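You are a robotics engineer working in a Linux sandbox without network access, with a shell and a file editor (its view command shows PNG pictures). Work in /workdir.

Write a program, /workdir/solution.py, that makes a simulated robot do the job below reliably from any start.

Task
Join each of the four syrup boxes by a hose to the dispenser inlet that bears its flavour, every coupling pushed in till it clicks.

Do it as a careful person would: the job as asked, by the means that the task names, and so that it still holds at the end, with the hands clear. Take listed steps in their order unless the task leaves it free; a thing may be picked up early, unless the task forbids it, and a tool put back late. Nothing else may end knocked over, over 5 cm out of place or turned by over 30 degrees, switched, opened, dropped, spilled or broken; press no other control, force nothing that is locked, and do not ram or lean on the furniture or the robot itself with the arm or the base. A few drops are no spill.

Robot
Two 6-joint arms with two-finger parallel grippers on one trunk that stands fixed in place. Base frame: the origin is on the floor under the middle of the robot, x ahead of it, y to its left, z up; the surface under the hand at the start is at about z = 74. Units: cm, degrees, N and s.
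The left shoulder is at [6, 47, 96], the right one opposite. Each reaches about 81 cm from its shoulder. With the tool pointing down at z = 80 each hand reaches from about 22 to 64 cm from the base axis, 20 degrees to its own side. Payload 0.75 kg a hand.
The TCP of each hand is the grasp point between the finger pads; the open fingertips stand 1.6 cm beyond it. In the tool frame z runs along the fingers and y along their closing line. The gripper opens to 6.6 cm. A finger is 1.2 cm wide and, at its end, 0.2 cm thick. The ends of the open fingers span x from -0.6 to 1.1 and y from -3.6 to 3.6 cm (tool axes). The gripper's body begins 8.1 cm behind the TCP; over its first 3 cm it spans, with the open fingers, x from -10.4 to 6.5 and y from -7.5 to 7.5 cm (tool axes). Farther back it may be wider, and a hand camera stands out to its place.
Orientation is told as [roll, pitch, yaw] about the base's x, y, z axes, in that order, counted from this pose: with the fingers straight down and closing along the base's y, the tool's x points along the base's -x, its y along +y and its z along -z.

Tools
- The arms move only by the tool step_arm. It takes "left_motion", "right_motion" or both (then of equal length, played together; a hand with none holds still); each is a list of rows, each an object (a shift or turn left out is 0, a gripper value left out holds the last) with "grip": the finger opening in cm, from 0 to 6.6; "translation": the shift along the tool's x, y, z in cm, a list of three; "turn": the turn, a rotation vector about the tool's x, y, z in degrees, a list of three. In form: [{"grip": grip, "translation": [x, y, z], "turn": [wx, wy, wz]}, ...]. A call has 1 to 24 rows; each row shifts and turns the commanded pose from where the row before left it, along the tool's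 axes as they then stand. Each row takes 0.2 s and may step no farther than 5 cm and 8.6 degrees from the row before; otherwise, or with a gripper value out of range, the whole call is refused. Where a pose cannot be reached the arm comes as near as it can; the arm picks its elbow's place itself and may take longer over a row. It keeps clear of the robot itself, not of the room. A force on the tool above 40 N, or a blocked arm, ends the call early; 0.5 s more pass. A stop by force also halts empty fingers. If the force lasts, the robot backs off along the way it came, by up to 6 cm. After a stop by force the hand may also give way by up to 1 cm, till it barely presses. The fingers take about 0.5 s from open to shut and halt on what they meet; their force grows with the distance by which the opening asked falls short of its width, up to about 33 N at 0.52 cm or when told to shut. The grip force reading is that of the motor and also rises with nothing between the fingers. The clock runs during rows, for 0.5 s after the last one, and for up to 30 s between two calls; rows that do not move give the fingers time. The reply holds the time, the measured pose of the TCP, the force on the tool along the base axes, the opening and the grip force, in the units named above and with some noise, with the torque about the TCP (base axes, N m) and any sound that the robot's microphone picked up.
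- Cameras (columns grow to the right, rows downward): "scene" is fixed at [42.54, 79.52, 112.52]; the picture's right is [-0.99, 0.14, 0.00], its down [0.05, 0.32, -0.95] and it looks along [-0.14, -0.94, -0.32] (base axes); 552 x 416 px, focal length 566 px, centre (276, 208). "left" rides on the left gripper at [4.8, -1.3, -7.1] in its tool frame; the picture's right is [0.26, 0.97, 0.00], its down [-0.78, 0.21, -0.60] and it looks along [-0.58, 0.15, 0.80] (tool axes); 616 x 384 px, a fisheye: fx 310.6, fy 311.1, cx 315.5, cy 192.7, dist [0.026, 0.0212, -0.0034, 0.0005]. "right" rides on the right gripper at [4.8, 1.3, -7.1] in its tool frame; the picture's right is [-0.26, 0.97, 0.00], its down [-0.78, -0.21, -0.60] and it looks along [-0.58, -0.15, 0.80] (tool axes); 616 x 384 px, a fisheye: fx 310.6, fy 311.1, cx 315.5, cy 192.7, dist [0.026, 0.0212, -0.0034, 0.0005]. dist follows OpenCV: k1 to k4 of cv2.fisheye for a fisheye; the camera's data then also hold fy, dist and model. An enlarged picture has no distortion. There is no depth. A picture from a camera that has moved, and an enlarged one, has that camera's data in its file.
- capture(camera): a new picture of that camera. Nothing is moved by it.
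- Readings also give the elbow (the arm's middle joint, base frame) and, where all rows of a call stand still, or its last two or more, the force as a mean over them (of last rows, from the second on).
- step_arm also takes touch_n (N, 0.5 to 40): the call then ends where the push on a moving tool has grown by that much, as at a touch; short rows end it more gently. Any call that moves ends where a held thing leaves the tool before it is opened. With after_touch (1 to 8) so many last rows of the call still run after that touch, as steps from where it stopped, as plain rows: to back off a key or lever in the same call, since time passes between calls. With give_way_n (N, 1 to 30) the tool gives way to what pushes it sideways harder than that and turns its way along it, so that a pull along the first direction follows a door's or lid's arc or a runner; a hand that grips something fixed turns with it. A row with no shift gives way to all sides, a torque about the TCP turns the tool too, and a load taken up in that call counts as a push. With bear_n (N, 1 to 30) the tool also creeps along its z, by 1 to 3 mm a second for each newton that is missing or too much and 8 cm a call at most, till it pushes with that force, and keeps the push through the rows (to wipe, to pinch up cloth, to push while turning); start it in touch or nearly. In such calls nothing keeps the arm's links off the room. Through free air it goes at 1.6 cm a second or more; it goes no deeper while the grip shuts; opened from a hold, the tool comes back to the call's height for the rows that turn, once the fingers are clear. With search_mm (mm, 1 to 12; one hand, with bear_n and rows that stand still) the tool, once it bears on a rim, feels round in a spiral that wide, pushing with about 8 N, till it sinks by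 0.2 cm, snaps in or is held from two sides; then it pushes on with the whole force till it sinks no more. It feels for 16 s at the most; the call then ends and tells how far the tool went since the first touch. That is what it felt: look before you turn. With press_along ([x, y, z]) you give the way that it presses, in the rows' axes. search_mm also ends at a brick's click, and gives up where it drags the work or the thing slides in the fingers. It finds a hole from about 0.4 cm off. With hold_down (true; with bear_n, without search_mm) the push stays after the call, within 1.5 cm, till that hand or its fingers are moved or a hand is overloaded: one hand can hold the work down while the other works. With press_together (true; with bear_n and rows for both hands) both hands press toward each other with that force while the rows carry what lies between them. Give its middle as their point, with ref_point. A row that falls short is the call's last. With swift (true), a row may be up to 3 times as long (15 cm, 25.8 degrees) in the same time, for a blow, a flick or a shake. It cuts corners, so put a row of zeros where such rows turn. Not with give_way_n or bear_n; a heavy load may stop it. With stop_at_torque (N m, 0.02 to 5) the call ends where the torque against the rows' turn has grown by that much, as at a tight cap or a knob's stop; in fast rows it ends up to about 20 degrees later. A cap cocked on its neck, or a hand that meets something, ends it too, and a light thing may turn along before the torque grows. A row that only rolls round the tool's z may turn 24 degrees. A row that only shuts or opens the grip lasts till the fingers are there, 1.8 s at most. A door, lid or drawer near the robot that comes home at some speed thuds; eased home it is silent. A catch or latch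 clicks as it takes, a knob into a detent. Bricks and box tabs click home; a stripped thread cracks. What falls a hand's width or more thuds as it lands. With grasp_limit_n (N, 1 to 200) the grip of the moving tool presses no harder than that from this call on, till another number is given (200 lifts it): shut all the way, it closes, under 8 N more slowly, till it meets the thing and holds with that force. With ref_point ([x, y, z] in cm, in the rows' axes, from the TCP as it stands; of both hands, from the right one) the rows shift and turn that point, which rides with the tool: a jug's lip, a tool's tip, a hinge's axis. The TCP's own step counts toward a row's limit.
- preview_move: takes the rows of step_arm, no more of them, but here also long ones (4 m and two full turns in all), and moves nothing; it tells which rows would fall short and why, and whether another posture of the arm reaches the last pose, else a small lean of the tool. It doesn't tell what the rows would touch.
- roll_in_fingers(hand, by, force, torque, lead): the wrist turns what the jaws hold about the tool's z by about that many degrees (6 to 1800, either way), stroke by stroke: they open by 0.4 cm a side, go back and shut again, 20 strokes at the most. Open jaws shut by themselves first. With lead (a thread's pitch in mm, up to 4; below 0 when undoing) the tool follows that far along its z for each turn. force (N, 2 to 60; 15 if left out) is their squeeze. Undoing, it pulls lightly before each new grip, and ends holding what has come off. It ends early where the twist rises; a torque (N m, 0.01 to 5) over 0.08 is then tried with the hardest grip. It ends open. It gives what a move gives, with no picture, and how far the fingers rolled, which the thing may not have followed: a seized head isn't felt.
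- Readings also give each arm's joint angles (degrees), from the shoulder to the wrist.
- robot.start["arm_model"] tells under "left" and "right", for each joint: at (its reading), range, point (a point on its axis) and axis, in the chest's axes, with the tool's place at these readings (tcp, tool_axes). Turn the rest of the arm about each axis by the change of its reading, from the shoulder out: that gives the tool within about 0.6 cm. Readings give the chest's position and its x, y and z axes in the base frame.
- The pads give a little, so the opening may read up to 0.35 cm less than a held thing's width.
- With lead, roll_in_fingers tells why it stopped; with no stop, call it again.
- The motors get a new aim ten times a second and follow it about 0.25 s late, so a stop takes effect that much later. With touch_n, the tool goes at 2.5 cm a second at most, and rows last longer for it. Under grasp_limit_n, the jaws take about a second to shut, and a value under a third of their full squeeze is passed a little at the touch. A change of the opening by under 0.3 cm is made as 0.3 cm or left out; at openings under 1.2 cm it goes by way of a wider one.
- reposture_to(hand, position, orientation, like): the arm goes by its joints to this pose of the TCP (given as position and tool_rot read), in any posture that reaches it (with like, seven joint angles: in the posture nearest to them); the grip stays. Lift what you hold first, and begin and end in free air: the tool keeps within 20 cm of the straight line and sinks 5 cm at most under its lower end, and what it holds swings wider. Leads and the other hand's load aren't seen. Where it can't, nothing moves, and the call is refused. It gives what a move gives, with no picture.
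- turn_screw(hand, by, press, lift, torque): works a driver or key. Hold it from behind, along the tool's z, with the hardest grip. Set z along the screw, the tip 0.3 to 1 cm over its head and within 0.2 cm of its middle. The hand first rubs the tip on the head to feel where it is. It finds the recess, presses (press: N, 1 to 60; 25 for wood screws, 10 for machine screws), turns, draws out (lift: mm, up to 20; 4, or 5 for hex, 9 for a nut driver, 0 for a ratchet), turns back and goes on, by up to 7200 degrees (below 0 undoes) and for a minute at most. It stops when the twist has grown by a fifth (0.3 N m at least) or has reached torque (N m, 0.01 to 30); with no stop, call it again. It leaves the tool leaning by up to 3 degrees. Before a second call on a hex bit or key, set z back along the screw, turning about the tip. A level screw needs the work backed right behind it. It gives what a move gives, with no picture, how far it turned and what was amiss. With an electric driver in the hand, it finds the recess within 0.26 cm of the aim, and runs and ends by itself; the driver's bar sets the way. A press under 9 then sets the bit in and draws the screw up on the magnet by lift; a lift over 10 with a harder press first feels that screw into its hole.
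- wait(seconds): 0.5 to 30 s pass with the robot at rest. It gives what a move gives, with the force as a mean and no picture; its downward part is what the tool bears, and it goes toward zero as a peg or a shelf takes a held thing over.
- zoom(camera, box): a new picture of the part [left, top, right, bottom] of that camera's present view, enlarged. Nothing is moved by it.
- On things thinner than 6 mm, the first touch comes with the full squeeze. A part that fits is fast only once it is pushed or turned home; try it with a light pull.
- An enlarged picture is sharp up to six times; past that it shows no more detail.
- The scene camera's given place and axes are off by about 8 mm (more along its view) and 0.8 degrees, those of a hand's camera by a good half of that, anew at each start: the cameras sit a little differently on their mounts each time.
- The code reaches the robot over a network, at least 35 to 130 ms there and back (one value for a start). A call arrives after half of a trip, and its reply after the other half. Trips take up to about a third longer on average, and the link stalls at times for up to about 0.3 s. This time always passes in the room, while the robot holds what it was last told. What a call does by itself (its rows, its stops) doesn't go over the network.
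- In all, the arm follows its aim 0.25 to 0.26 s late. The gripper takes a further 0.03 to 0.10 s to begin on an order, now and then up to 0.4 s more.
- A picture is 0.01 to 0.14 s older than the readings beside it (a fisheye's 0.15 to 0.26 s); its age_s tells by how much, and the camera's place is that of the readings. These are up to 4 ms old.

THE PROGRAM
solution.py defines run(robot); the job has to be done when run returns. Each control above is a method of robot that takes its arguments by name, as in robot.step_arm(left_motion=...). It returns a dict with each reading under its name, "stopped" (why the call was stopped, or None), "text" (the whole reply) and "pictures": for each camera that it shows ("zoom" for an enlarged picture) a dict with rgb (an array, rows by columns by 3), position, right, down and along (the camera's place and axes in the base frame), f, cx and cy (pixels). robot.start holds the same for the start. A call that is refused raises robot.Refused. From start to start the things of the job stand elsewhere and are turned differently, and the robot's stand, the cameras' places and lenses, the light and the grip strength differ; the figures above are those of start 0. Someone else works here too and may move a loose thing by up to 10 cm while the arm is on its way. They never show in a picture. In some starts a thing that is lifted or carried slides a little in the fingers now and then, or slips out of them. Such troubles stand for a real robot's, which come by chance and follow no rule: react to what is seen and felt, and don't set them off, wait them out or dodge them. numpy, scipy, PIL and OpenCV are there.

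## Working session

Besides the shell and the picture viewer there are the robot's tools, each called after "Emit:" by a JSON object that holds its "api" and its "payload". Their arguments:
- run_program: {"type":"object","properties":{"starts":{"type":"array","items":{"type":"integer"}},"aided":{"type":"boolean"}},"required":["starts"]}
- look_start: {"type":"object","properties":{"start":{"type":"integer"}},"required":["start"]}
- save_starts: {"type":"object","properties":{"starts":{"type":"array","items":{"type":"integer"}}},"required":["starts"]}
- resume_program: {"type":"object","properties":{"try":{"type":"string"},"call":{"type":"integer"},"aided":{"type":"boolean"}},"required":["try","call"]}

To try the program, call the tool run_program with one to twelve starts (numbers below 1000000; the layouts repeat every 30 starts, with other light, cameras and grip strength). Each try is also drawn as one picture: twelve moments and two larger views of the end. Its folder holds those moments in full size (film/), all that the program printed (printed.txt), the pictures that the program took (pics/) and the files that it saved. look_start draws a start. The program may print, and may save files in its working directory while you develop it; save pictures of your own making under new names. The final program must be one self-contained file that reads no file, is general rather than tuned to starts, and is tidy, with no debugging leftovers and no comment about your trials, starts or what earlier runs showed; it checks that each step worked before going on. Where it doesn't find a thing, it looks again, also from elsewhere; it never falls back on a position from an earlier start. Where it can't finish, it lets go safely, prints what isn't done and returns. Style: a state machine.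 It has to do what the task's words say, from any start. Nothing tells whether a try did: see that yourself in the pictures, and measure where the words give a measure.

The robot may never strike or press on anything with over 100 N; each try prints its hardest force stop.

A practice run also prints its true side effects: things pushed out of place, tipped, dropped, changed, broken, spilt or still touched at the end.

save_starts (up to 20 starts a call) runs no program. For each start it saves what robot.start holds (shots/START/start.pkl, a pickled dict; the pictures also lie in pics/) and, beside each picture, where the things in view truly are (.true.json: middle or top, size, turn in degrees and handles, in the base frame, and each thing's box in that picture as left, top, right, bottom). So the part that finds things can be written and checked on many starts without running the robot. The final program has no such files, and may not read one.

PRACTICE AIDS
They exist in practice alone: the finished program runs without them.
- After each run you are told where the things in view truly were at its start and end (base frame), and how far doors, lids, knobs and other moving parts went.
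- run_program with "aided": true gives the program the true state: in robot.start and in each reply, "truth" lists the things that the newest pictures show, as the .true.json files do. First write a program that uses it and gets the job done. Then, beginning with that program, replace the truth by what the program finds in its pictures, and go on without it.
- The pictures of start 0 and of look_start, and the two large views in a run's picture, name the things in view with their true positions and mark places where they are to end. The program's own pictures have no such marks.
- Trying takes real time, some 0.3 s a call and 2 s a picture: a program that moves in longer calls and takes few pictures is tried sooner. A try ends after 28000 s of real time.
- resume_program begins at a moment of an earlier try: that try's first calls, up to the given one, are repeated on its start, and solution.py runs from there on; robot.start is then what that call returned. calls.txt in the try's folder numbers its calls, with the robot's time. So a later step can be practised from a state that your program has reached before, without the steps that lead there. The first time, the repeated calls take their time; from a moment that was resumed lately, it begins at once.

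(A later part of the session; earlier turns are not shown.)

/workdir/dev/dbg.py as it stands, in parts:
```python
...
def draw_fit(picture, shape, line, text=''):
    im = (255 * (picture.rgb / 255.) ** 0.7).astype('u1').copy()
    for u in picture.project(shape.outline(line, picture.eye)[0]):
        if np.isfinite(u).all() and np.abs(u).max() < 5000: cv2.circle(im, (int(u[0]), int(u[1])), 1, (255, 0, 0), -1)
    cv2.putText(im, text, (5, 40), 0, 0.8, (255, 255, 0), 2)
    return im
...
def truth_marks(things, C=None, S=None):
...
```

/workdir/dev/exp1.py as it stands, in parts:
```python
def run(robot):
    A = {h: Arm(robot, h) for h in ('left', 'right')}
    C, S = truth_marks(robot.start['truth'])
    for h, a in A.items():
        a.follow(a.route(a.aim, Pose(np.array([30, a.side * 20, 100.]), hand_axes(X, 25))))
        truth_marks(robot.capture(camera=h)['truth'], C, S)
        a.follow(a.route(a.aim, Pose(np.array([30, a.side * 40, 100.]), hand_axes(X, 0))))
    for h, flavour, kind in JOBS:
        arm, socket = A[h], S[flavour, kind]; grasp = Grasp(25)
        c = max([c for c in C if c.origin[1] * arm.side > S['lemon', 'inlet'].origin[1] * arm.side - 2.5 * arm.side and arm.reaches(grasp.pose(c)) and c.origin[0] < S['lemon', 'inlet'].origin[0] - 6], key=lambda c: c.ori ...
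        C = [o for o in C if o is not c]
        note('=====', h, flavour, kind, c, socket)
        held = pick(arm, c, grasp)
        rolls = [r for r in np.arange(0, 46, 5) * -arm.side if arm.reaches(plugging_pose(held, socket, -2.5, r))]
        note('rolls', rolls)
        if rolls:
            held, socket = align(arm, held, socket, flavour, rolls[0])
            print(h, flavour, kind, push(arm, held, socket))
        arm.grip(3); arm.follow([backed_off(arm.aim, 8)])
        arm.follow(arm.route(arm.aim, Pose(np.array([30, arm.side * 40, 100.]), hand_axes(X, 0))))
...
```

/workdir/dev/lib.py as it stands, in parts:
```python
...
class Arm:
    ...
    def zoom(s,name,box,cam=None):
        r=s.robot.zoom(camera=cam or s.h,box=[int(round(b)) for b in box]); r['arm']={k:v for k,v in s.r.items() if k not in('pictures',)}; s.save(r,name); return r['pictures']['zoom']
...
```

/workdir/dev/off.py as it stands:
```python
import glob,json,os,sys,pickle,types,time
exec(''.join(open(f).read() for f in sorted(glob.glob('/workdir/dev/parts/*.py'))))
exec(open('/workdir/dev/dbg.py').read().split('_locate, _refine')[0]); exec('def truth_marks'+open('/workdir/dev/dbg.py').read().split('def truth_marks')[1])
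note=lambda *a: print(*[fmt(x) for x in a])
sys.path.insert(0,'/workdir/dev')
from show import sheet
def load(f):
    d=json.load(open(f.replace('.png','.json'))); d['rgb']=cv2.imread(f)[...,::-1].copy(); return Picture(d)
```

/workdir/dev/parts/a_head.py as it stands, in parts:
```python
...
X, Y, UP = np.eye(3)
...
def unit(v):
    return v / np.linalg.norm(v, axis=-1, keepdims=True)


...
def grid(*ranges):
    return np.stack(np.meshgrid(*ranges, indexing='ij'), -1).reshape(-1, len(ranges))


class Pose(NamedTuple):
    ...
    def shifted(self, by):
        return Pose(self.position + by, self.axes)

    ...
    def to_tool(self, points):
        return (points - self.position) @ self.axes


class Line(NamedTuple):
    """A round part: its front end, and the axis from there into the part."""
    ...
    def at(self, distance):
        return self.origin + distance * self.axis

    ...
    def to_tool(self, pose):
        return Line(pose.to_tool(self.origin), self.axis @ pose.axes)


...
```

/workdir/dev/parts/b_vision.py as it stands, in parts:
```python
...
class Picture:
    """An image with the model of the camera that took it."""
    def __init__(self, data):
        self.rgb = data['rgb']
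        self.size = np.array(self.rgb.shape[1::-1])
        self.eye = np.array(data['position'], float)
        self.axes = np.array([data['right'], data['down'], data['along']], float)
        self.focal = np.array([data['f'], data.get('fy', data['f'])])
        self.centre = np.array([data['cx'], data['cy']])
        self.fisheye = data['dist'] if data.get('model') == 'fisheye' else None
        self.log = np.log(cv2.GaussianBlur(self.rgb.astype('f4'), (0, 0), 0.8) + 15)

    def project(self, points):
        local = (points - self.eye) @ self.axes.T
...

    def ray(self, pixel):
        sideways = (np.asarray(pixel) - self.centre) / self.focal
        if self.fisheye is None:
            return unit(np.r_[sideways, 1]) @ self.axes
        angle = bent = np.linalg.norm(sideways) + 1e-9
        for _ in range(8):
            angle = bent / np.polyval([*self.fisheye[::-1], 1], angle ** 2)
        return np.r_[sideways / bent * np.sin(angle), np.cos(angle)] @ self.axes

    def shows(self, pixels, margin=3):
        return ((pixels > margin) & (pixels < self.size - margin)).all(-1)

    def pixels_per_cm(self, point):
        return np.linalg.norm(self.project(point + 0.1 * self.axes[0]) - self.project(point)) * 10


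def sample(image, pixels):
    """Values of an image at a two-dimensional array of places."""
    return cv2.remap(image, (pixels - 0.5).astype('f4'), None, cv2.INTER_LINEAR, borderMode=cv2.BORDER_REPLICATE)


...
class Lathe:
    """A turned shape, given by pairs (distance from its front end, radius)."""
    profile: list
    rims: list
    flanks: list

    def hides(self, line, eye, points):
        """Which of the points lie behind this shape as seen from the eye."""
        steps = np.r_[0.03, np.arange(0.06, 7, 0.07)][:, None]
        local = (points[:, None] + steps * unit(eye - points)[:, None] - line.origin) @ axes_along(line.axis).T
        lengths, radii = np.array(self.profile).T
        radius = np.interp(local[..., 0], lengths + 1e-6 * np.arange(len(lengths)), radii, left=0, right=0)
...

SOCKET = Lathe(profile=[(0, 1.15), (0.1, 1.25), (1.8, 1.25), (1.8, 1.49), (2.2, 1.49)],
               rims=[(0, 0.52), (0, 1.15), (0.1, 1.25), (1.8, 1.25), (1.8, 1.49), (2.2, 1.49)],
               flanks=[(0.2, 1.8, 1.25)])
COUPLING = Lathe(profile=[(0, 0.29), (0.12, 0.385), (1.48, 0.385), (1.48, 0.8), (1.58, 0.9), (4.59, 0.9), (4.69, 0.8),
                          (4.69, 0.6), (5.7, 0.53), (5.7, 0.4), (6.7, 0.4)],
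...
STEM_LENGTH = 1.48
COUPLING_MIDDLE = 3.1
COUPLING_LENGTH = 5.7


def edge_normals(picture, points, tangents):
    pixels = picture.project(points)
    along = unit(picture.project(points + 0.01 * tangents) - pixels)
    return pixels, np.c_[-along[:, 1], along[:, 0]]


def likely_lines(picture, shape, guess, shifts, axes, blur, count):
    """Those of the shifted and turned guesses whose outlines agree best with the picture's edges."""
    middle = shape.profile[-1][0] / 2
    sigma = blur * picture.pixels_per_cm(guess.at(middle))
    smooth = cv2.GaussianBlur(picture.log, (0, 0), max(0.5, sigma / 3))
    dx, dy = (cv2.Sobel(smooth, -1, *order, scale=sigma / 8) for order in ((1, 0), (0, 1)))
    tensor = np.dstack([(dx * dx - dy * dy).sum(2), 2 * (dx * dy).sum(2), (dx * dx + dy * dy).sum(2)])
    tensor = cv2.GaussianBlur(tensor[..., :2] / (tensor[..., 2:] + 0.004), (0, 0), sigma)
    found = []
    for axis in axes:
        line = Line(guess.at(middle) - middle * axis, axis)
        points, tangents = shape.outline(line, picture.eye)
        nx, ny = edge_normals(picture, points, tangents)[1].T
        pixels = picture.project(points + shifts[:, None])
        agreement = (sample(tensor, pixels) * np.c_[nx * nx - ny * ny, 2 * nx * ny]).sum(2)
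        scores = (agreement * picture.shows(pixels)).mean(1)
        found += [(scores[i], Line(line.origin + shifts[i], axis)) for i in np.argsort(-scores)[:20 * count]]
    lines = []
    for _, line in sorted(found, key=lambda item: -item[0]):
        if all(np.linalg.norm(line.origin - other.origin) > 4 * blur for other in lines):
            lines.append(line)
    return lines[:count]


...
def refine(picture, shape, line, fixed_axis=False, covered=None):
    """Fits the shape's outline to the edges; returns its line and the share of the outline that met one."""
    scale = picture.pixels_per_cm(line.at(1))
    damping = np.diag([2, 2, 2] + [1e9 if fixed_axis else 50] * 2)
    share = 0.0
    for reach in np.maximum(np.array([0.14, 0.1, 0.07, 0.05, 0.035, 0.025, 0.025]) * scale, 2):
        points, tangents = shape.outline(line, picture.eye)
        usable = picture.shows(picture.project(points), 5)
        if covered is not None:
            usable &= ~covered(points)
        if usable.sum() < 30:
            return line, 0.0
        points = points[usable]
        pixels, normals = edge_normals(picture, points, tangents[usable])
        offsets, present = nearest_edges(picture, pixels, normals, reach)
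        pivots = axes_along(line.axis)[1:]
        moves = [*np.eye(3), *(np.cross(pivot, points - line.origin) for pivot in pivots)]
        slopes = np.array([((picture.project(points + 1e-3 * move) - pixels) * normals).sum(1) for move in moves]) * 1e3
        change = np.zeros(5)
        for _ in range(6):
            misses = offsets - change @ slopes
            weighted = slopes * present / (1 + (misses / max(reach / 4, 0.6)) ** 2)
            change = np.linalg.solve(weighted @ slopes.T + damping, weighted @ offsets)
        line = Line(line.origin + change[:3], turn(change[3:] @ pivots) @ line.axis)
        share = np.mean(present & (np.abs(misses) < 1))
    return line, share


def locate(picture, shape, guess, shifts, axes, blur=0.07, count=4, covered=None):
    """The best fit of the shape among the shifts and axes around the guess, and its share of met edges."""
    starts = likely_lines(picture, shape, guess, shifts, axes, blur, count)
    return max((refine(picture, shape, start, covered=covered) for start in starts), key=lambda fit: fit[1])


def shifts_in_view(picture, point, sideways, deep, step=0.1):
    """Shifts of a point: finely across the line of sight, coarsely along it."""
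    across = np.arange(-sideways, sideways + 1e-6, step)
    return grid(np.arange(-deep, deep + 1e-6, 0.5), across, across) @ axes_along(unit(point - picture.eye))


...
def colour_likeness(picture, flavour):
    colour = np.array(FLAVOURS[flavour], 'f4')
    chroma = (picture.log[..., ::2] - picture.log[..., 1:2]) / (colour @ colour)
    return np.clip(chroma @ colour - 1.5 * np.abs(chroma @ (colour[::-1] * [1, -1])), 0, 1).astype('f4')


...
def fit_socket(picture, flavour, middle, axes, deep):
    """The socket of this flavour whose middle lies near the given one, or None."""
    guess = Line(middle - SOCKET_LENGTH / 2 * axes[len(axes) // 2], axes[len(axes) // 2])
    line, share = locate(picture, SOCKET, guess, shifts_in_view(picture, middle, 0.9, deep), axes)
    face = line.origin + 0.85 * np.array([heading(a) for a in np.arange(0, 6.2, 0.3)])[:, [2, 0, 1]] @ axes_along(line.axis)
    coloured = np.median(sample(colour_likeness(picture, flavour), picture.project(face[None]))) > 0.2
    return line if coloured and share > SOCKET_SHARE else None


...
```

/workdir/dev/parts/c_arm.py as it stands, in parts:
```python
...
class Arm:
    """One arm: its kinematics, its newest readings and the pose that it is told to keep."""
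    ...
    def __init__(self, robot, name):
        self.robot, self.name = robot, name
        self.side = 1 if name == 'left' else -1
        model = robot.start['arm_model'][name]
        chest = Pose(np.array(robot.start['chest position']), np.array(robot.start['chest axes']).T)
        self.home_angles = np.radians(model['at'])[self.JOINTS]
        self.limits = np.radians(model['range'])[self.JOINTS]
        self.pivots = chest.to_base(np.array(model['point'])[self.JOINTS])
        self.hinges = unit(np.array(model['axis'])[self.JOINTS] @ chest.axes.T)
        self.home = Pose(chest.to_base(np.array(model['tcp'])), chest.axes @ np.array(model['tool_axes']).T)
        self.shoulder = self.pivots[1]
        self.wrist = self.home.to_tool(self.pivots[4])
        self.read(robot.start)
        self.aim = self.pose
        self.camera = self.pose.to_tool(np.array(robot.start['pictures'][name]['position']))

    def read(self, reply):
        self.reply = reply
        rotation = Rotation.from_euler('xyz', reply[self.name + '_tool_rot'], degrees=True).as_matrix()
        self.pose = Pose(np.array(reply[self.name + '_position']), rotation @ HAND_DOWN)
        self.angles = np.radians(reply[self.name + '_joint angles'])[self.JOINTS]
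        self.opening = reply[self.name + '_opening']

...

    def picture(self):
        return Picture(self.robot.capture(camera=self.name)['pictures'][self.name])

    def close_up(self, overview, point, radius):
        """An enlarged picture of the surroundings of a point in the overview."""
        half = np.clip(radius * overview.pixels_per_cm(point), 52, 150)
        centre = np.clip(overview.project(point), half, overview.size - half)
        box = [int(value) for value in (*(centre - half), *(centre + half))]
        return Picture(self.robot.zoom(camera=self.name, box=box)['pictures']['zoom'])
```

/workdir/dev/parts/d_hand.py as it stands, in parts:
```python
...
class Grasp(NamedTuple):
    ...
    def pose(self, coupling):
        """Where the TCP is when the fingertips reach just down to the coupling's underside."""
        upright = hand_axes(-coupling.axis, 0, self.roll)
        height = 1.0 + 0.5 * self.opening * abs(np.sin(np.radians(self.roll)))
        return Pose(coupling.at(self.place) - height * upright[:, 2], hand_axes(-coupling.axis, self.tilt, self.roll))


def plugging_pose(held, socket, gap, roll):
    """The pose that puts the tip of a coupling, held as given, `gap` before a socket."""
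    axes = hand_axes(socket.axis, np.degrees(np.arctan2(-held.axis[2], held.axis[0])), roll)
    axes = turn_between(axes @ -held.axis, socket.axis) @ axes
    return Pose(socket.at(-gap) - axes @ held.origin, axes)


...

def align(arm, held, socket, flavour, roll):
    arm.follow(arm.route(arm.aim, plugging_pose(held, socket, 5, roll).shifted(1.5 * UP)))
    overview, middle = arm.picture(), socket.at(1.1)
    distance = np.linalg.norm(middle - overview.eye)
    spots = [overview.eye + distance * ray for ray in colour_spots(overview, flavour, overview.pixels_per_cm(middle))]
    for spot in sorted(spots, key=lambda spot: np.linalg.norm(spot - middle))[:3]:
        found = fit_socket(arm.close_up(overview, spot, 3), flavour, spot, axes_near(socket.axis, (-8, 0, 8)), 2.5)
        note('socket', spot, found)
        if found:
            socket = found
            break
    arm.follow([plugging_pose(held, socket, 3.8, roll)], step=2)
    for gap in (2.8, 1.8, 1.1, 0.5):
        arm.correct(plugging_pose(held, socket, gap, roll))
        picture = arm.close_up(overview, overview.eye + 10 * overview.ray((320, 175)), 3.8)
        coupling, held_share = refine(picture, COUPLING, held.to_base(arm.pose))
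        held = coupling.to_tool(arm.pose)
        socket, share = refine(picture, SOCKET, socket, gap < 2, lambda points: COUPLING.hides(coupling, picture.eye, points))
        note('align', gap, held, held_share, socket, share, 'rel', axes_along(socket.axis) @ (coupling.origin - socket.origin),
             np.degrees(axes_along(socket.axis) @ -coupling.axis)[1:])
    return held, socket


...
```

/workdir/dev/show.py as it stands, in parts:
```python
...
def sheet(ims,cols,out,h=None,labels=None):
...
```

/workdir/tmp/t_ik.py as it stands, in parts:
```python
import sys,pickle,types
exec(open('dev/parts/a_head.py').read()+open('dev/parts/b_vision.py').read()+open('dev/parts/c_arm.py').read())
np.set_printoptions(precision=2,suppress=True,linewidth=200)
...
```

```bash
cd /workdir/dev/parts; python3 - <<'E'
s=open('b_vision.py').read()
s=s.replace('''    def ray(self, pixel):
        sideways = (np.asarray(pixel) - self.centre) / self.focal
        if self.fisheye is None:
            return unit(np.r_[sideways, 1]) @ self.axes
        angle = bent = np.linalg.norm(sideways) + 1e-9
        for _ in range(8):
            angle = bent / np.polyval([*self.fisheye[::-1], 1], angle ** 2)
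        return np.r_[sideways / bent * np.sin(angle), np.cos(angle)] @ self.axes

    def shows(self, pixels, margin=3):
        return ((pixels > margin) & (pixels < self.size - margin)).all(-1)
''','''    def ray(self, pixels):
        sideways = (np.asarray(pixels) - self.centre) / self.focal
        bent = np.linalg.norm(sideways, axis=-1, keepdims=True) + 1e-9
        angle = np.arctan(bent)
        for _ in range(0 if self.fisheye is None else 6):
            angle = bent / np.polyval([*self.fisheye[::-1], 1], angle ** 2)
        return np.concatenate([sideways / bent * np.sin(angle), np.cos(angle)], -1) @ self.axes

    def shows(self, pixels):
        column, row = np.moveaxis(np.clip(pixels, 0, self.size - 1).astype(int), -1, 0)
        return self.clear[row, column]

    def leave_out(self, fingers, pose):
        """Marks the pixels that show the fingers."""
        pixels = np.indices(self.size).T + 0.5
        self.clear &= ~fingers.hide(pose.to_tool(self.eye), self.ray(pixels) @ pose.axes)
''')
s=s.replace('''(0, 0), 0.8) + 15)
''','''(0, 0), 0.8) + 15)
        self.clear = np.pad(np.ones(self.size[::-1] - 8, bool), 4)
''')
s=s.replace('''    profile: list
    rims: list''','''    middle: float
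    profile: list
    rims: list''')
s=s.replace('SOCKET = Lathe(profile','SOCKET = Lathe(middle=1.1,\n               profile').replace('COUPLING = Lathe(profile','COUPLING = Lathe(middle=3.1,\n                 profile')
s=s.replace('''COUPLING_MIDDLE = 3.1
''','').replace('''COUPLING_LENGTH = 5.7
''','''COUPLING_LENGTH = 5.7


class Fingers:
    """The two fingers as the hand's camera sees them, in the tool's axes."""
    # One finger, shut: its knuckle, down its rear edge, across its tip and up its front edge.
    CORNERS = np.array([(2.1, 6, -2.4), (2.1, 2.05, -2.4), (1.75, 1.53, -1.17), (1.1, 0.18, 1.96),
                        (0.93, 0.02, 1.97), (0.11, 0.02, 1.97), (-0.95, 0.31, -1.14)])
    middle = 0.0

    def __init__(self, opening):
        self.corners = {side: (self.CORNERS + opening / 2 * Y) * [1, side, 1] for side in (1, -1)}

    def outline(self, line, eye):
        edges = [(corners[i], corners[i + 1]) for corners in self.corners.values() for i in (2, 4, 5)]
        rows = [(a + along * unit(b - a), unit(b - a)) for a, b in edges
                for along in np.arange(0.1, np.linalg.norm(b - a) - 0.05, 0.12)]
        return line.origin + np.array(rows)[:, 0], np.array(rows)[:, 1]

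    def hide(self, eye, rays):
        hidden = False
        for side, corners in self.corners.items():
            normals = side * unit(np.cross(corners[:-1] - eye, corners[1:] - eye))
            knuckle, _, rear, _, tip, front = np.moveaxis(rays @ normals.T > -0.012, -1, 0)
            hidden = hidden | (knuckle | rear) & tip & front
        return hidden
''')
s=s.replace('''    middle = shape.profile[-1][0] / 2
    sigma = blur * picture.pixels_per_cm(guess.at(middle))''','''    sigma = blur * picture.pixels_per_cm(guess.at(shape.middle))''')
s=s.replace('''tensor[..., :2] / (tensor[..., 2:] + 0.004)''','''tensor[..., :2] / (tensor[..., 2:] + 0.004) * picture.clear[..., None]''')
s=s.replace("Line(guess.at(middle) - middle * axis, axis)","Line(guess.at(shape.middle) - shape.middle * axis, axis)")
s=s.replace('''        pixels = picture.project(points + shifts[:, None])
        agreement = (sample(tensor, pixels) * np.c_[nx * nx - ny * ny, 2 * nx * ny]).sum(2)
        scores = (agreement * picture.shows(pixels)).mean(1)
''','''        pixels = picture.project(points + shifts[:, None])
        scores = (sample(tensor, pixels) * np.c_[nx * nx - ny * ny, 2 * nx * ny]).sum(2).mean(1)
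''')
s=s.replace("picture.shows(picture.project(points), 5)","picture.shows(picture.project(points))")
s=s.replace("if usable.sum() < 30:","if usable.sum() < 0.35 * len(points):")
s=s.replace('''def locate(picture, shape, guess, shifts, axes, blur=0.07, count=4, covered=None):''','''def locate(picture, shape, guess, shifts, axes, blur=0.07, count=4, **options):''').replace("start, covered=covered)","start, **options)")
s=s.replace("shifts_in_view(picture, middle, 0.9, deep)","shifts_in_view(picture, middle, 1.5, deep)")
s=s.replace("    return np.clip(chroma @ colour - 1.5 * np.abs(chroma @ (colour[::-1] * [1, -1])), 0, 1).astype('f4')","    return np.clip(chroma @ colour - 1.5 * np.abs(chroma @ (colour[::-1] * [1, -1])), 0, 1).astype('f4') * picture.clear")
open('b_vision.py','w').write(s)
s=open('c_arm.py').read()
s=s.replace('''        self.camera = self.pose.to_tool(np.array(robot.start['pictures'][name]['position']))
''','''        self.camera = self.pose.to_tool(np.array(robot.start['pictures'][name]['position']))
        self.camera_error = np.zeros(3)
''')
s=s.replace('''    def picture(self):
        return Picture(self.robot.capture(camera=self.name)['pictures'][self.name])
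''','''    def calibrate_camera(self):
        """Learns from a picture of the open fingers where the camera really sits on the hand."""
        picture = Picture(self.robot.capture(camera=self.name)['pictures'][self.name])
        picture.eye, picture.axes = self.pose.to_tool(picture.eye), picture.axes @ self.pose.axes
        shifts = grid(*[np.arange(-1.8, 1.81, 0.15)] * 3)
        line, share = locate(picture, Fingers(self.opening), Line(np.zeros(3), X), shifts, [X], 0.12, fixed_axis=True)
        if share > 0.6:
            self.camera, self.camera_error = picture.eye - line.origin, line.origin
        return share > 0.6

    def develop(self, data):
        picture = Picture(data)
        picture.eye -= self.pose.axes @ self.camera_error
        picture.leave_out(Fingers(self.opening), self.pose)
        return picture

    def picture(self):
        return self.develop(self.robot.capture(camera=self.name)['pictures'][self.name])
''')
s=s.replace("return Picture(self.robot.zoom(","return self.develop(self.robot.zoom(")
open('c_arm.py','w').write(s)
s=open('d_hand.py').read()
s=s.replace('COUPLING_MIDDLE','COUPLING.middle').replace("height = 1.0 +","height = 1.33 +")
s=s.replace("plugging_pose(held, socket, 5, roll).shifted(1.5 * UP)))","look.shifted(look.axes @ [0, -1.4 * arm.side, 0] + 0.7 * UP)))").replace("def align(arm, held, socket, flavour, roll):\n","def align(arm, held, socket, flavour, roll):\n    look = plugging_pose(held, socket, 6, roll)\n")
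s=s.replace("arm.close_up(overview, spot, 3)","arm.close_up(overview, spot, 3.5)")
open('d_hand.py','w').write(s)
s=open('../exp1.py').read()
s=s.replace("        truth_marks(robot.capture","        note(h, a.calibrate_camera(), a.camera_error)\n        truth_marks(robot.capture")
open('../exp1.py','w').write(s)
s=open('../dbg.py').read()
s=s.replace("    for u in picture.project(shape","    im[~picture.clear, 2] = 120\n    for u in picture.project(shape")
open('../dbg.py','w').write(s)
E
cd /workdir; cat > tmp/t5.py <<'E'
exec(open('/workdir/dev/off.py').read())
E=[];ims=[]
for s in range(30):
    st=pickle.load(open(f'shots/{s}/start.pkl','rb'))
    for h in('left','right'):
        a=Arm(types.SimpleNamespace(start=st,capture=lambda camera:st),h); t=time.time(); ok=a.calibrate_camera(); E.append(a.camera_error)
        if not ok or s<2: print(s,h,ok,a.camera_error,time.time()-t); p=a.picture(); im=p.rgb.copy(); im[~p.clear,0]=150; ims.append(im)
print(np.mean(E,0),np.std(E,0),np.abs(E).max(0))
st=pickle.load(open(f'shots/3/start.pkl','rb'))
for h in('left','right'):
    r=pickle.load(open(f'runs/016_start3/{h}_7.pkl','rb')); a=Arm(types.SimpleNamespace(start=st,capture=lambda camera:r),h); a.read(r['arm']); a.calibrate_camera(); print(a.camera_error)
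    r=pickle.load(open(f'runs/016_start3/{h}_0.pkl','rb'));a.read(r['arm']); p=a.picture(); im=p.rgb.copy(); im[~p.clear,0]=150; ims.append(im)
sheet(ims[-6:],3,'tmp/v.png')
E
python3 tmp/t5.py
```

```text
0 left True [ 0.01 -0.24  0.12] 0.3663594722747803
0 right True [ 0.03 -0.09 -0.96] 0.2465658187866211
1 left True [ 0.07  0.14 -0.23] 0.24128437042236328
1 right True [-0.57  0.21 -0.04] 0.24994993209838867
[-0.31  0.04 -0.28] [0.41 0.27 0.51] [1.16 0.65 1.83]
[-0.79  0.08 -0.42]
[-1.13  0.39 -0.36]
```

View /workdir/tmp/v.png

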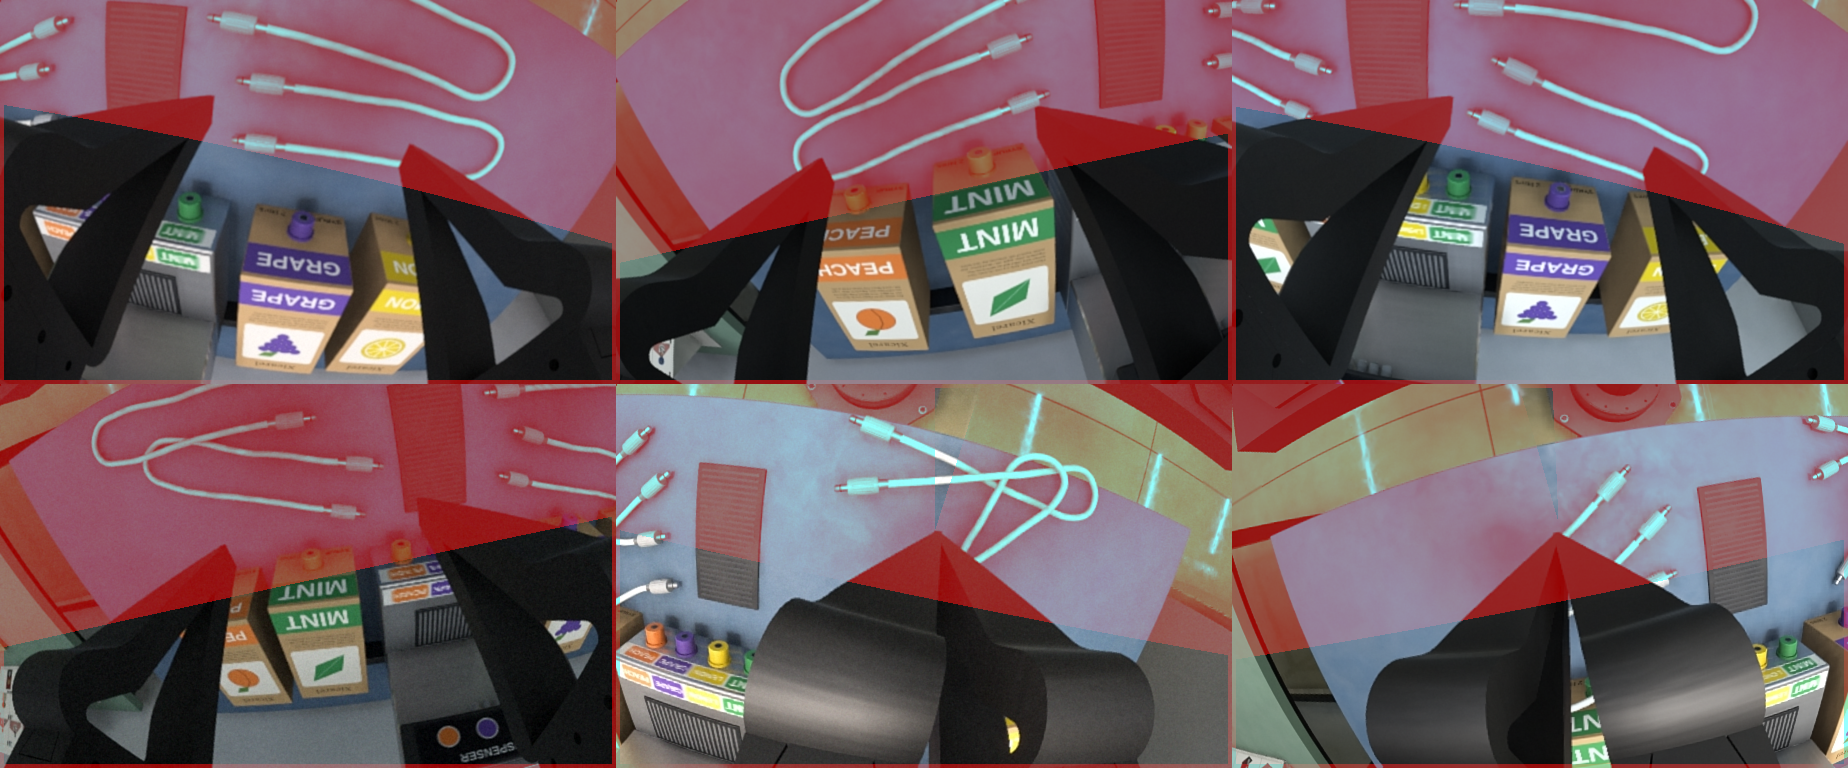

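```bash
cd /workdir; ls; ls dev dev/parts; cat dev/build.sh; wc -l dev/parts/*; cat dev/parts/a_head.py
```

```text
dev
pics
runs
shots
solution.py
start0
tmp
dev:
__pycache__
build.sh
cal0.py
dbg.py
errs.py
exp1.py
fit0.py
geo1.py
geo2.py
geo3.py
kin.py
lib.py
models0.py
off.py
parts
show.py
stiff.py
stiff2.py
stiff3.py
stiff4.py
truecam.py

dev/parts:
a_head.py
b_vision.py
c_arm.py
d_hand.py
#!/bin/bash
# build.sh [extra files...] -> solution.py
cd /workdir; cat dev/parts/*.py "$@" > solution.py
   93 dev/parts/a_head.py
  246 dev/parts/b_vision.py
  150 dev/parts/c_arm.py
  116 dev/parts/d_hand.py
  605 total
"""Joins each syrup box by a hose to the dispenser inlet of its flavour.

Units are cm, N and radians; places are in the base frame unless a name says otherwise.
"""
import itertools
from dataclasses import dataclass, field
from typing import NamedTuple

import cv2
import numpy as np
from scipy import ndimage, sparse
from scipy.sparse.csgraph import dijkstra
from scipy.spatial.transform import Rotation

TABLE = 74.0
SOCKET_HEIGHT = TABLE + 4.2
X, Y, UP = np.eye(3)


# ------------------------------------------------------------------ geometry

def unit(v):
    return v / np.linalg.norm(v, axis=-1, keepdims=True)


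def turn(rotation_vector):
    return Rotation.from_rotvec(rotation_vector).as_matrix()


def turn_vector(matrix):
    return Rotation.from_matrix(matrix).as_rotvec()


def turn_between(a, b):
    """The smallest rotation that takes the direction a to b."""
    normal = np.cross(a, b)
    sine = np.linalg.norm(normal) + 1e-12
    return turn(normal / sine * np.arctan2(sine, a @ b))


def heading(angle):
    return np.array([np.cos(angle), np.sin(angle), 0.0])


def axes_along(axis):
    """Rows: the axis, the level direction to its left, and the one above both."""
    left = unit(np.cross(UP, axis))
    return np.array([axis, left, np.cross(axis, left)])


def grid(*ranges):
    return np.stack(np.meshgrid(*ranges, indexing='ij'), -1).reshape(-1, len(ranges))


class Pose(NamedTuple):
    """A place of the TCP; the columns of `axes` are the tool's axes."""
    position: np.ndarray
    axes: np.ndarray

    def shifted(self, by):
        return Pose(self.position + by, self.axes)

    def to_base(self, points):
        return self.position + points @ self.axes.T

    def to_tool(self, points):
        return (points - self.position) @ self.axes


class Line(NamedTuple):
    """A round part: its front end, and the axis from there into the part."""
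    origin: np.ndarray
    axis: np.ndarray

    def at(self, distance):
        return self.origin + distance * self.axis

    def to_base(self, pose):
        return Line(pose.to_base(self.origin), pose.axes @ self.axis)

    def to_tool(self, pose):
        return Line(pose.to_tool(self.origin), self.axis @ pose.axes)


HAND_DOWN = np.diag([-1.0, 1.0, -1.0])


def hand_axes(forward, tilt, roll=0.0):
    """Tool axes for a hand that faces `forward`, leans back by `tilt` and to its right by `roll` degrees."""
    lean = turn(np.radians(roll) * X) @ turn(-np.radians(tilt) * Y)
    return axes_along(forward).T @ lean @ HAND_DOWN
```

```bash
cd /workdir; cat dev/parts/b_vision.py
```

```text
# ------------------------------------------------------------------ pictures and outline fitting

class Picture:
    """An image with the model of the camera that took it."""

    def __init__(self, data):
        self.rgb = data['rgb']
        self.size = np.array(self.rgb.shape[1::-1])
        self.eye = np.array(data['position'], float)
        self.axes = np.array([data['right'], data['down'], data['along']], float)
        self.focal = np.array([data['f'], data.get('fy', data['f'])])
        self.centre = np.array([data['cx'], data['cy']])
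        self.fisheye = data['dist'] if data.get('model') == 'fisheye' else None
        self.log = np.log(cv2.GaussianBlur(self.rgb.astype('f4'), (0, 0), 0.8) + 15)
        self.clear = np.pad(np.ones(self.size[::-1] - 8, bool), 4)

    def project(self, points):
        local = (points - self.eye) @ self.axes.T
        sideways, ahead = local[..., :2], local[..., 2:]
        if self.fisheye is None:
            return self.centre + self.focal * sideways / np.maximum(ahead, 1e-3)
        radius = np.linalg.norm(sideways, axis=-1, keepdims=True) + 1e-9
        angle = np.arctan2(radius, ahead)
        bent = angle * np.polyval([*self.fisheye[::-1], 1], angle ** 2)
        return self.centre + self.focal * sideways * bent / radius

    def ray(self, pixels):
        sideways = (np.asarray(pixels) - self.centre) / self.focal
        bent = np.linalg.norm(sideways, axis=-1, keepdims=True) + 1e-9
        angle = np.arctan(bent)
        for _ in range(0 if self.fisheye is None else 6):
            angle = bent / np.polyval([*self.fisheye[::-1], 1], angle ** 2)
        return np.concatenate([sideways / bent * np.sin(angle), np.cos(angle)], -1) @ self.axes

    def shows(self, pixels):
        column, row = np.moveaxis(np.clip(pixels, 0, self.size - 1).astype(int), -1, 0)
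        return self.clear[row, column]

    def leave_out(self, fingers, pose):
        """Marks the pixels that show the fingers."""
        pixels = np.indices(self.size).T + 0.5
        self.clear &= ~fingers.hide(pose.to_tool(self.eye), self.ray(pixels) @ pose.axes)

    def pixels_per_cm(self, point):
        return np.linalg.norm(self.project(point + 0.1 * self.axes[0]) - self.project(point)) * 10


def sample(image, pixels):
    """Values of an image at a two-dimensional array of places."""
    return cv2.remap(image, (pixels - 0.5).astype('f4'), None, cv2.INTER_LINEAR, borderMode=cv2.BORDER_REPLICATE)


@dataclass
class Lathe:
    """A turned shape, given by pairs (distance from its front end, radius)."""
    middle: float
    profile: list
    rims: list
    flanks: list

    def hides(self, line, eye, points):
        """Which of the points lie behind this shape as seen from the eye."""
        steps = np.r_[0.03, np.arange(0.06, 7, 0.07)][:, None]
        local = (points[:, None] + steps * unit(eye - points)[:, None] - line.origin) @ axes_along(line.axis).T
        lengths, radii = np.array(self.profile).T
        radius = np.interp(local[..., 0], lengths + 1e-6 * np.arange(len(lengths)), radii, left=0, right=0)
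        return (np.hypot(local[..., 1], local[..., 2]) < radius - 0.004).any(1)

    def outline(self, line, eye):
        """Points of the visible edges, and the edges' directions there."""
        frame = axes_along(line.axis)
        seen_from = frame @ (eye - line.origin)
        facing = np.arctan2(seen_from[2], seen_from[1])
        rows = []
        around = facing + (np.arange(40) + 0.5) * np.pi / 20
        for length, radius in self.rims:
            rows += [(length, radius * np.cos(a), radius * np.sin(a), 0, -np.sin(a), np.cos(a)) for a in around]
        for first, last, radius in self.flanks:
            half = np.arccos(min(1, radius / np.hypot(*seen_from[1:])))
            for a, length in itertools.product((facing - half, facing + half), np.arange(first, last, 0.12)):
                rows.append((length, radius * np.cos(a), radius * np.sin(a), 1, 0, 0))
        rows = np.array(rows)
        points, tangents = line.origin + rows[:, :3] @ frame, rows[:, 3:] @ frame
        visible = ~self.hides(line, eye, points)
        return points[visible], tangents[visible]


SOCKET = Lathe(middle=1.1,
               profile=[(0, 1.15), (0.1, 1.25), (1.8, 1.25), (1.8, 1.49), (2.2, 1.49)],
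               rims=[(0, 0.52), (0, 1.15), (0.1, 1.25), (1.8, 1.25), (1.8, 1.49), (2.2, 1.49)],
               flanks=[(0.2, 1.8, 1.25)])
COUPLING = Lathe(middle=3.1,
                 profile=[(0, 0.29), (0.12, 0.385), (1.48, 0.385), (1.48, 0.8), (1.58, 0.9), (4.59, 0.9), (4.69, 0.8),
                          (4.69, 0.6), (5.7, 0.53), (5.7, 0.4), (6.7, 0.4)],
                 rims=[(0.12, 0.385), (1.58, 0.9), (4.59, 0.9), (4.69, 0.8), (5.7, 0.53)],
                 flanks=[(1.64, 2.05, 0.9), (2.2, 4.1, 0.92), (4.2, 4.59, 0.9)])
SOCKET_LENGTH = 2.2
STEM_LENGTH = 1.48
COUPLING_LENGTH = 5.7


class Fingers:
    """The two fingers as the hand's camera sees them, in the tool's axes."""
    # One finger, shut: its knuckle, down its rear edge, across its tip and up its front edge.
    CORNERS = np.array([(2.1, 6, -2.4), (2.1, 2.05, -2.4), (1.75, 1.53, -1.17), (1.1, 0.18, 1.96),
                        (0.93, 0.02, 1.97), (0.11, 0.02, 1.97), (-0.95, 0.31, -1.14)])
    middle = 0.0

    def __init__(self, opening):
        self.corners = {side: (self.CORNERS + opening / 2 * Y) * [1, side, 1] for side in (1, -1)}

    def outline(self, line, eye):
        edges = [(corners[i], corners[i + 1]) for corners in self.corners.values() for i in (2, 4, 5)]
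        rows = [(a + along * unit(b - a), unit(b - a)) for a, b in edges
                for along in np.arange(0.1, np.linalg.norm(b - a) - 0.05, 0.12)]
        return line.origin + np.array(rows)[:, 0], np.array(rows)[:, 1]

    def hide(self, eye, rays):
        hidden = False
        for side, corners in self.corners.items():
            normals = side * unit(np.cross(corners[:-1] - eye, corners[1:] - eye))
            knuckle, _, rear, _, tip, front = np.moveaxis(rays @ normals.T > -0.012, -1, 0)
            hidden = hidden | (knuckle | rear) & tip & front
        return hidden


def edge_normals(picture, points, tangents):
    pixels = picture.project(points)
    along = unit(picture.project(points + 0.01 * tangents) - pixels)
    return pixels, np.c_[-along[:, 1], along[:, 0]]


def likely_lines(picture, shape, guess, shifts, axes, blur, count):
    """Those of the shifted and turned guesses whose outlines agree best with the picture's edges."""
    sigma = blur * picture.pixels_per_cm(guess.at(shape.middle))
    smooth = cv2.GaussianBlur(picture.log, (0, 0), max(0.5, sigma / 3))
    dx, dy = (cv2.Sobel(smooth, -1, *order, scale=sigma / 8) for order in ((1, 0), (0, 1)))
    tensor = np.dstack([(dx * dx - dy * dy).sum(2), 2 * (dx * dy).sum(2), (dx * dx + dy * dy).sum(2)])
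    tensor = cv2.GaussianBlur(tensor[..., :2] / (tensor[..., 2:] + 0.004) * picture.clear[..., None], (0, 0), sigma)
    found = []
    for axis in axes:
        line = Line(guess.at(shape.middle) - shape.middle * axis, axis)
        points, tangents = shape.outline(line, picture.eye)
        nx, ny = edge_normals(picture, points, tangents)[1].T
        pixels = picture.project(points + shifts[:, None])
        scores = (sample(tensor, pixels) * np.c_[nx * nx - ny * ny, 2 * nx * ny]).sum(2).mean(1)
        found += [(scores[i], Line(line.origin + shifts[i], axis)) for i in np.argsort(-scores)[:20 * count]]
    lines = []
    for _, line in sorted(found, key=lambda item: -item[0]):
        if all(np.linalg.norm(line.origin - other.origin) > 4 * blur for other in lines):
            lines.append(line)
    return lines[:count]


def nearest_edges(picture, pixels, normals, reach):
    """For each pixel the offset of the clearest edge nearby along its normal, and whether there is one."""
    offsets = np.arange(-reach - 2, reach + 2.1, 0.5)
    across = pixels[:, None] + normals[:, None] * offsets[:, None]
    along = normals[:, None, ::-1] * [2, -2]
    values = sum(sample(picture.log, across + side * along) for side in (-1, 0, 1)) / 3
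    slope, offsets = np.linalg.norm(values[:, 4:] - values[:, :-4], axis=2), offsets[3:-3]
    before, here, after = slope[:, :-2], slope[:, 1:-1], slope[:, 2:]
    merit = ((here > before) & (here >= after)) * np.minimum(here, 0.3) * np.exp(-(offsets / reach) ** 2)
    best = np.arange(len(pixels)), merit.argmax(1)
    fraction = 0.25 * (after - before)[best] / np.maximum((2 * here - before - after)[best], 1e-6)
    return offsets[best[1]] + fraction, (merit[best] > 0) & (here[best] > 0.05)


def refine(picture, shape, line, fixed_axis=False, covered=None):
    """Fits the shape's outline to the edges; returns its line and the share of the outline that met one."""
    scale = picture.pixels_per_cm(line.at(1))
    damping = np.diag([2, 2, 2] + [1e9 if fixed_axis else 50] * 2)
    share = 0.0
    for reach in np.maximum(np.array([0.14, 0.1, 0.07, 0.05, 0.035, 0.025, 0.025]) * scale, 2):
        points, tangents = shape.outline(line, picture.eye)
        usable = picture.shows(picture.project(points))
        if covered is not None:
            usable &= ~covered(points)
        if usable.sum() < 0.35 * len(points):
            return line, 0.0
        points = points[usable]
        pixels, normals = edge_normals(picture, points, tangents[usable])
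        offsets, present = nearest_edges(picture, pixels, normals, reach)
        pivots = axes_along(line.axis)[1:]
        moves = [*np.eye(3), *(np.cross(pivot, points - line.origin) for pivot in pivots)]
        slopes = np.array([((picture.project(points + 1e-3 * move) - pixels) * normals).sum(1) for move in moves]) * 1e3
        change = np.zeros(5)
        for _ in range(6):
            misses = offsets - change @ slopes
            weighted = slopes * present / (1 + (misses / max(reach / 4, 0.6)) ** 2)
            change = np.linalg.solve(weighted @ slopes.T + damping, weighted @ offsets)
        line = Line(line.origin + change[:3], turn(change[3:] @ pivots) @ line.axis)
        share = np.mean(present & (np.abs(misses) < 1))
    return line, share


def locate(picture, shape, guess, shifts, axes, blur=0.07, count=4, **options):
    """The best fit of the shape among the shifts and axes around the guess, and its share of met edges."""
    starts = likely_lines(picture, shape, guess, shifts, axes, blur, count)
    return max((refine(picture, shape, start, **options) for start in starts), key=lambda fit: fit[1])


def shifts_in_view(picture, point, sideways, deep, step=0.1):
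    """Shifts of a point: finely across the line of sight, coarsely along it."""
    across = np.arange(-sideways, sideways + 1e-6, step)
    return grid(np.arange(-deep, deep + 1e-6, 0.5), across, across) @ axes_along(unit(point - picture.eye))


def axes_near(axis, yaws=(0,), pitches=(0,)):
    _, left, up = axes_along(axis)
    return [turn(np.radians(yaw * up + pitch * left)) @ axis for yaw in yaws for pitch in pitches]


# ------------------------------------------------------------------ sockets

# Colours as log(red / green), log(blue / green).
FLAVOURS = {'lemon': (0.17, -1.5), 'grape': (0.3, 0.85), 'mint': (-0.9, -0.4), 'peach': (0.65, -0.8)}


def colour_likeness(picture, flavour):
    colour = np.array(FLAVOURS[flavour], 'f4')
    chroma = (picture.log[..., ::2] - picture.log[..., 1:2]) / (colour @ colour)
    return np.clip(chroma @ colour - 1.5 * np.abs(chroma @ (colour[::-1] * [1, -1])), 0, 1).astype('f4') * picture.clear


def colour_spots(picture, flavour, pixels_per_cm):
    """Rays to the socket-sized spots of a flavour's colour, the clearest first."""
    likeness = colour_likeness(picture, flavour)
    inner, outer = (cv2.GaussianBlur(likeness, (0, 0), width * pixels_per_cm) for width in (0.8, 1.6))
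    contrast = inner - outer
    peaks = np.argwhere((contrast > 0.03) & (contrast == ndimage.maximum_filter(contrast, int(2 * pixels_per_cm))))
    return [picture.ray(peak[::-1] + 0.5) for peak in sorted(peaks, key=lambda peak: -contrast[tuple(peak)])]


def fit_socket(picture, flavour, middle, axes, deep):
    """The socket of this flavour whose middle lies near the given one, or None."""
    guess = Line(middle - SOCKET_LENGTH / 2 * axes[len(axes) // 2], axes[len(axes) // 2])
    line, share = locate(picture, SOCKET, guess, shifts_in_view(picture, middle, 1.5, deep), axes)
    face = line.origin + 0.85 * np.array([heading(a) for a in np.arange(0, 6.2, 0.3)])[:, [2, 0, 1]] @ axes_along(line.axis)
    coloured = np.median(sample(colour_likeness(picture, flavour), picture.project(face[None]))) > 0.2
    return line if coloured and share > SOCKET_SHARE else None


SOCKET_SHARE = 0.45
```

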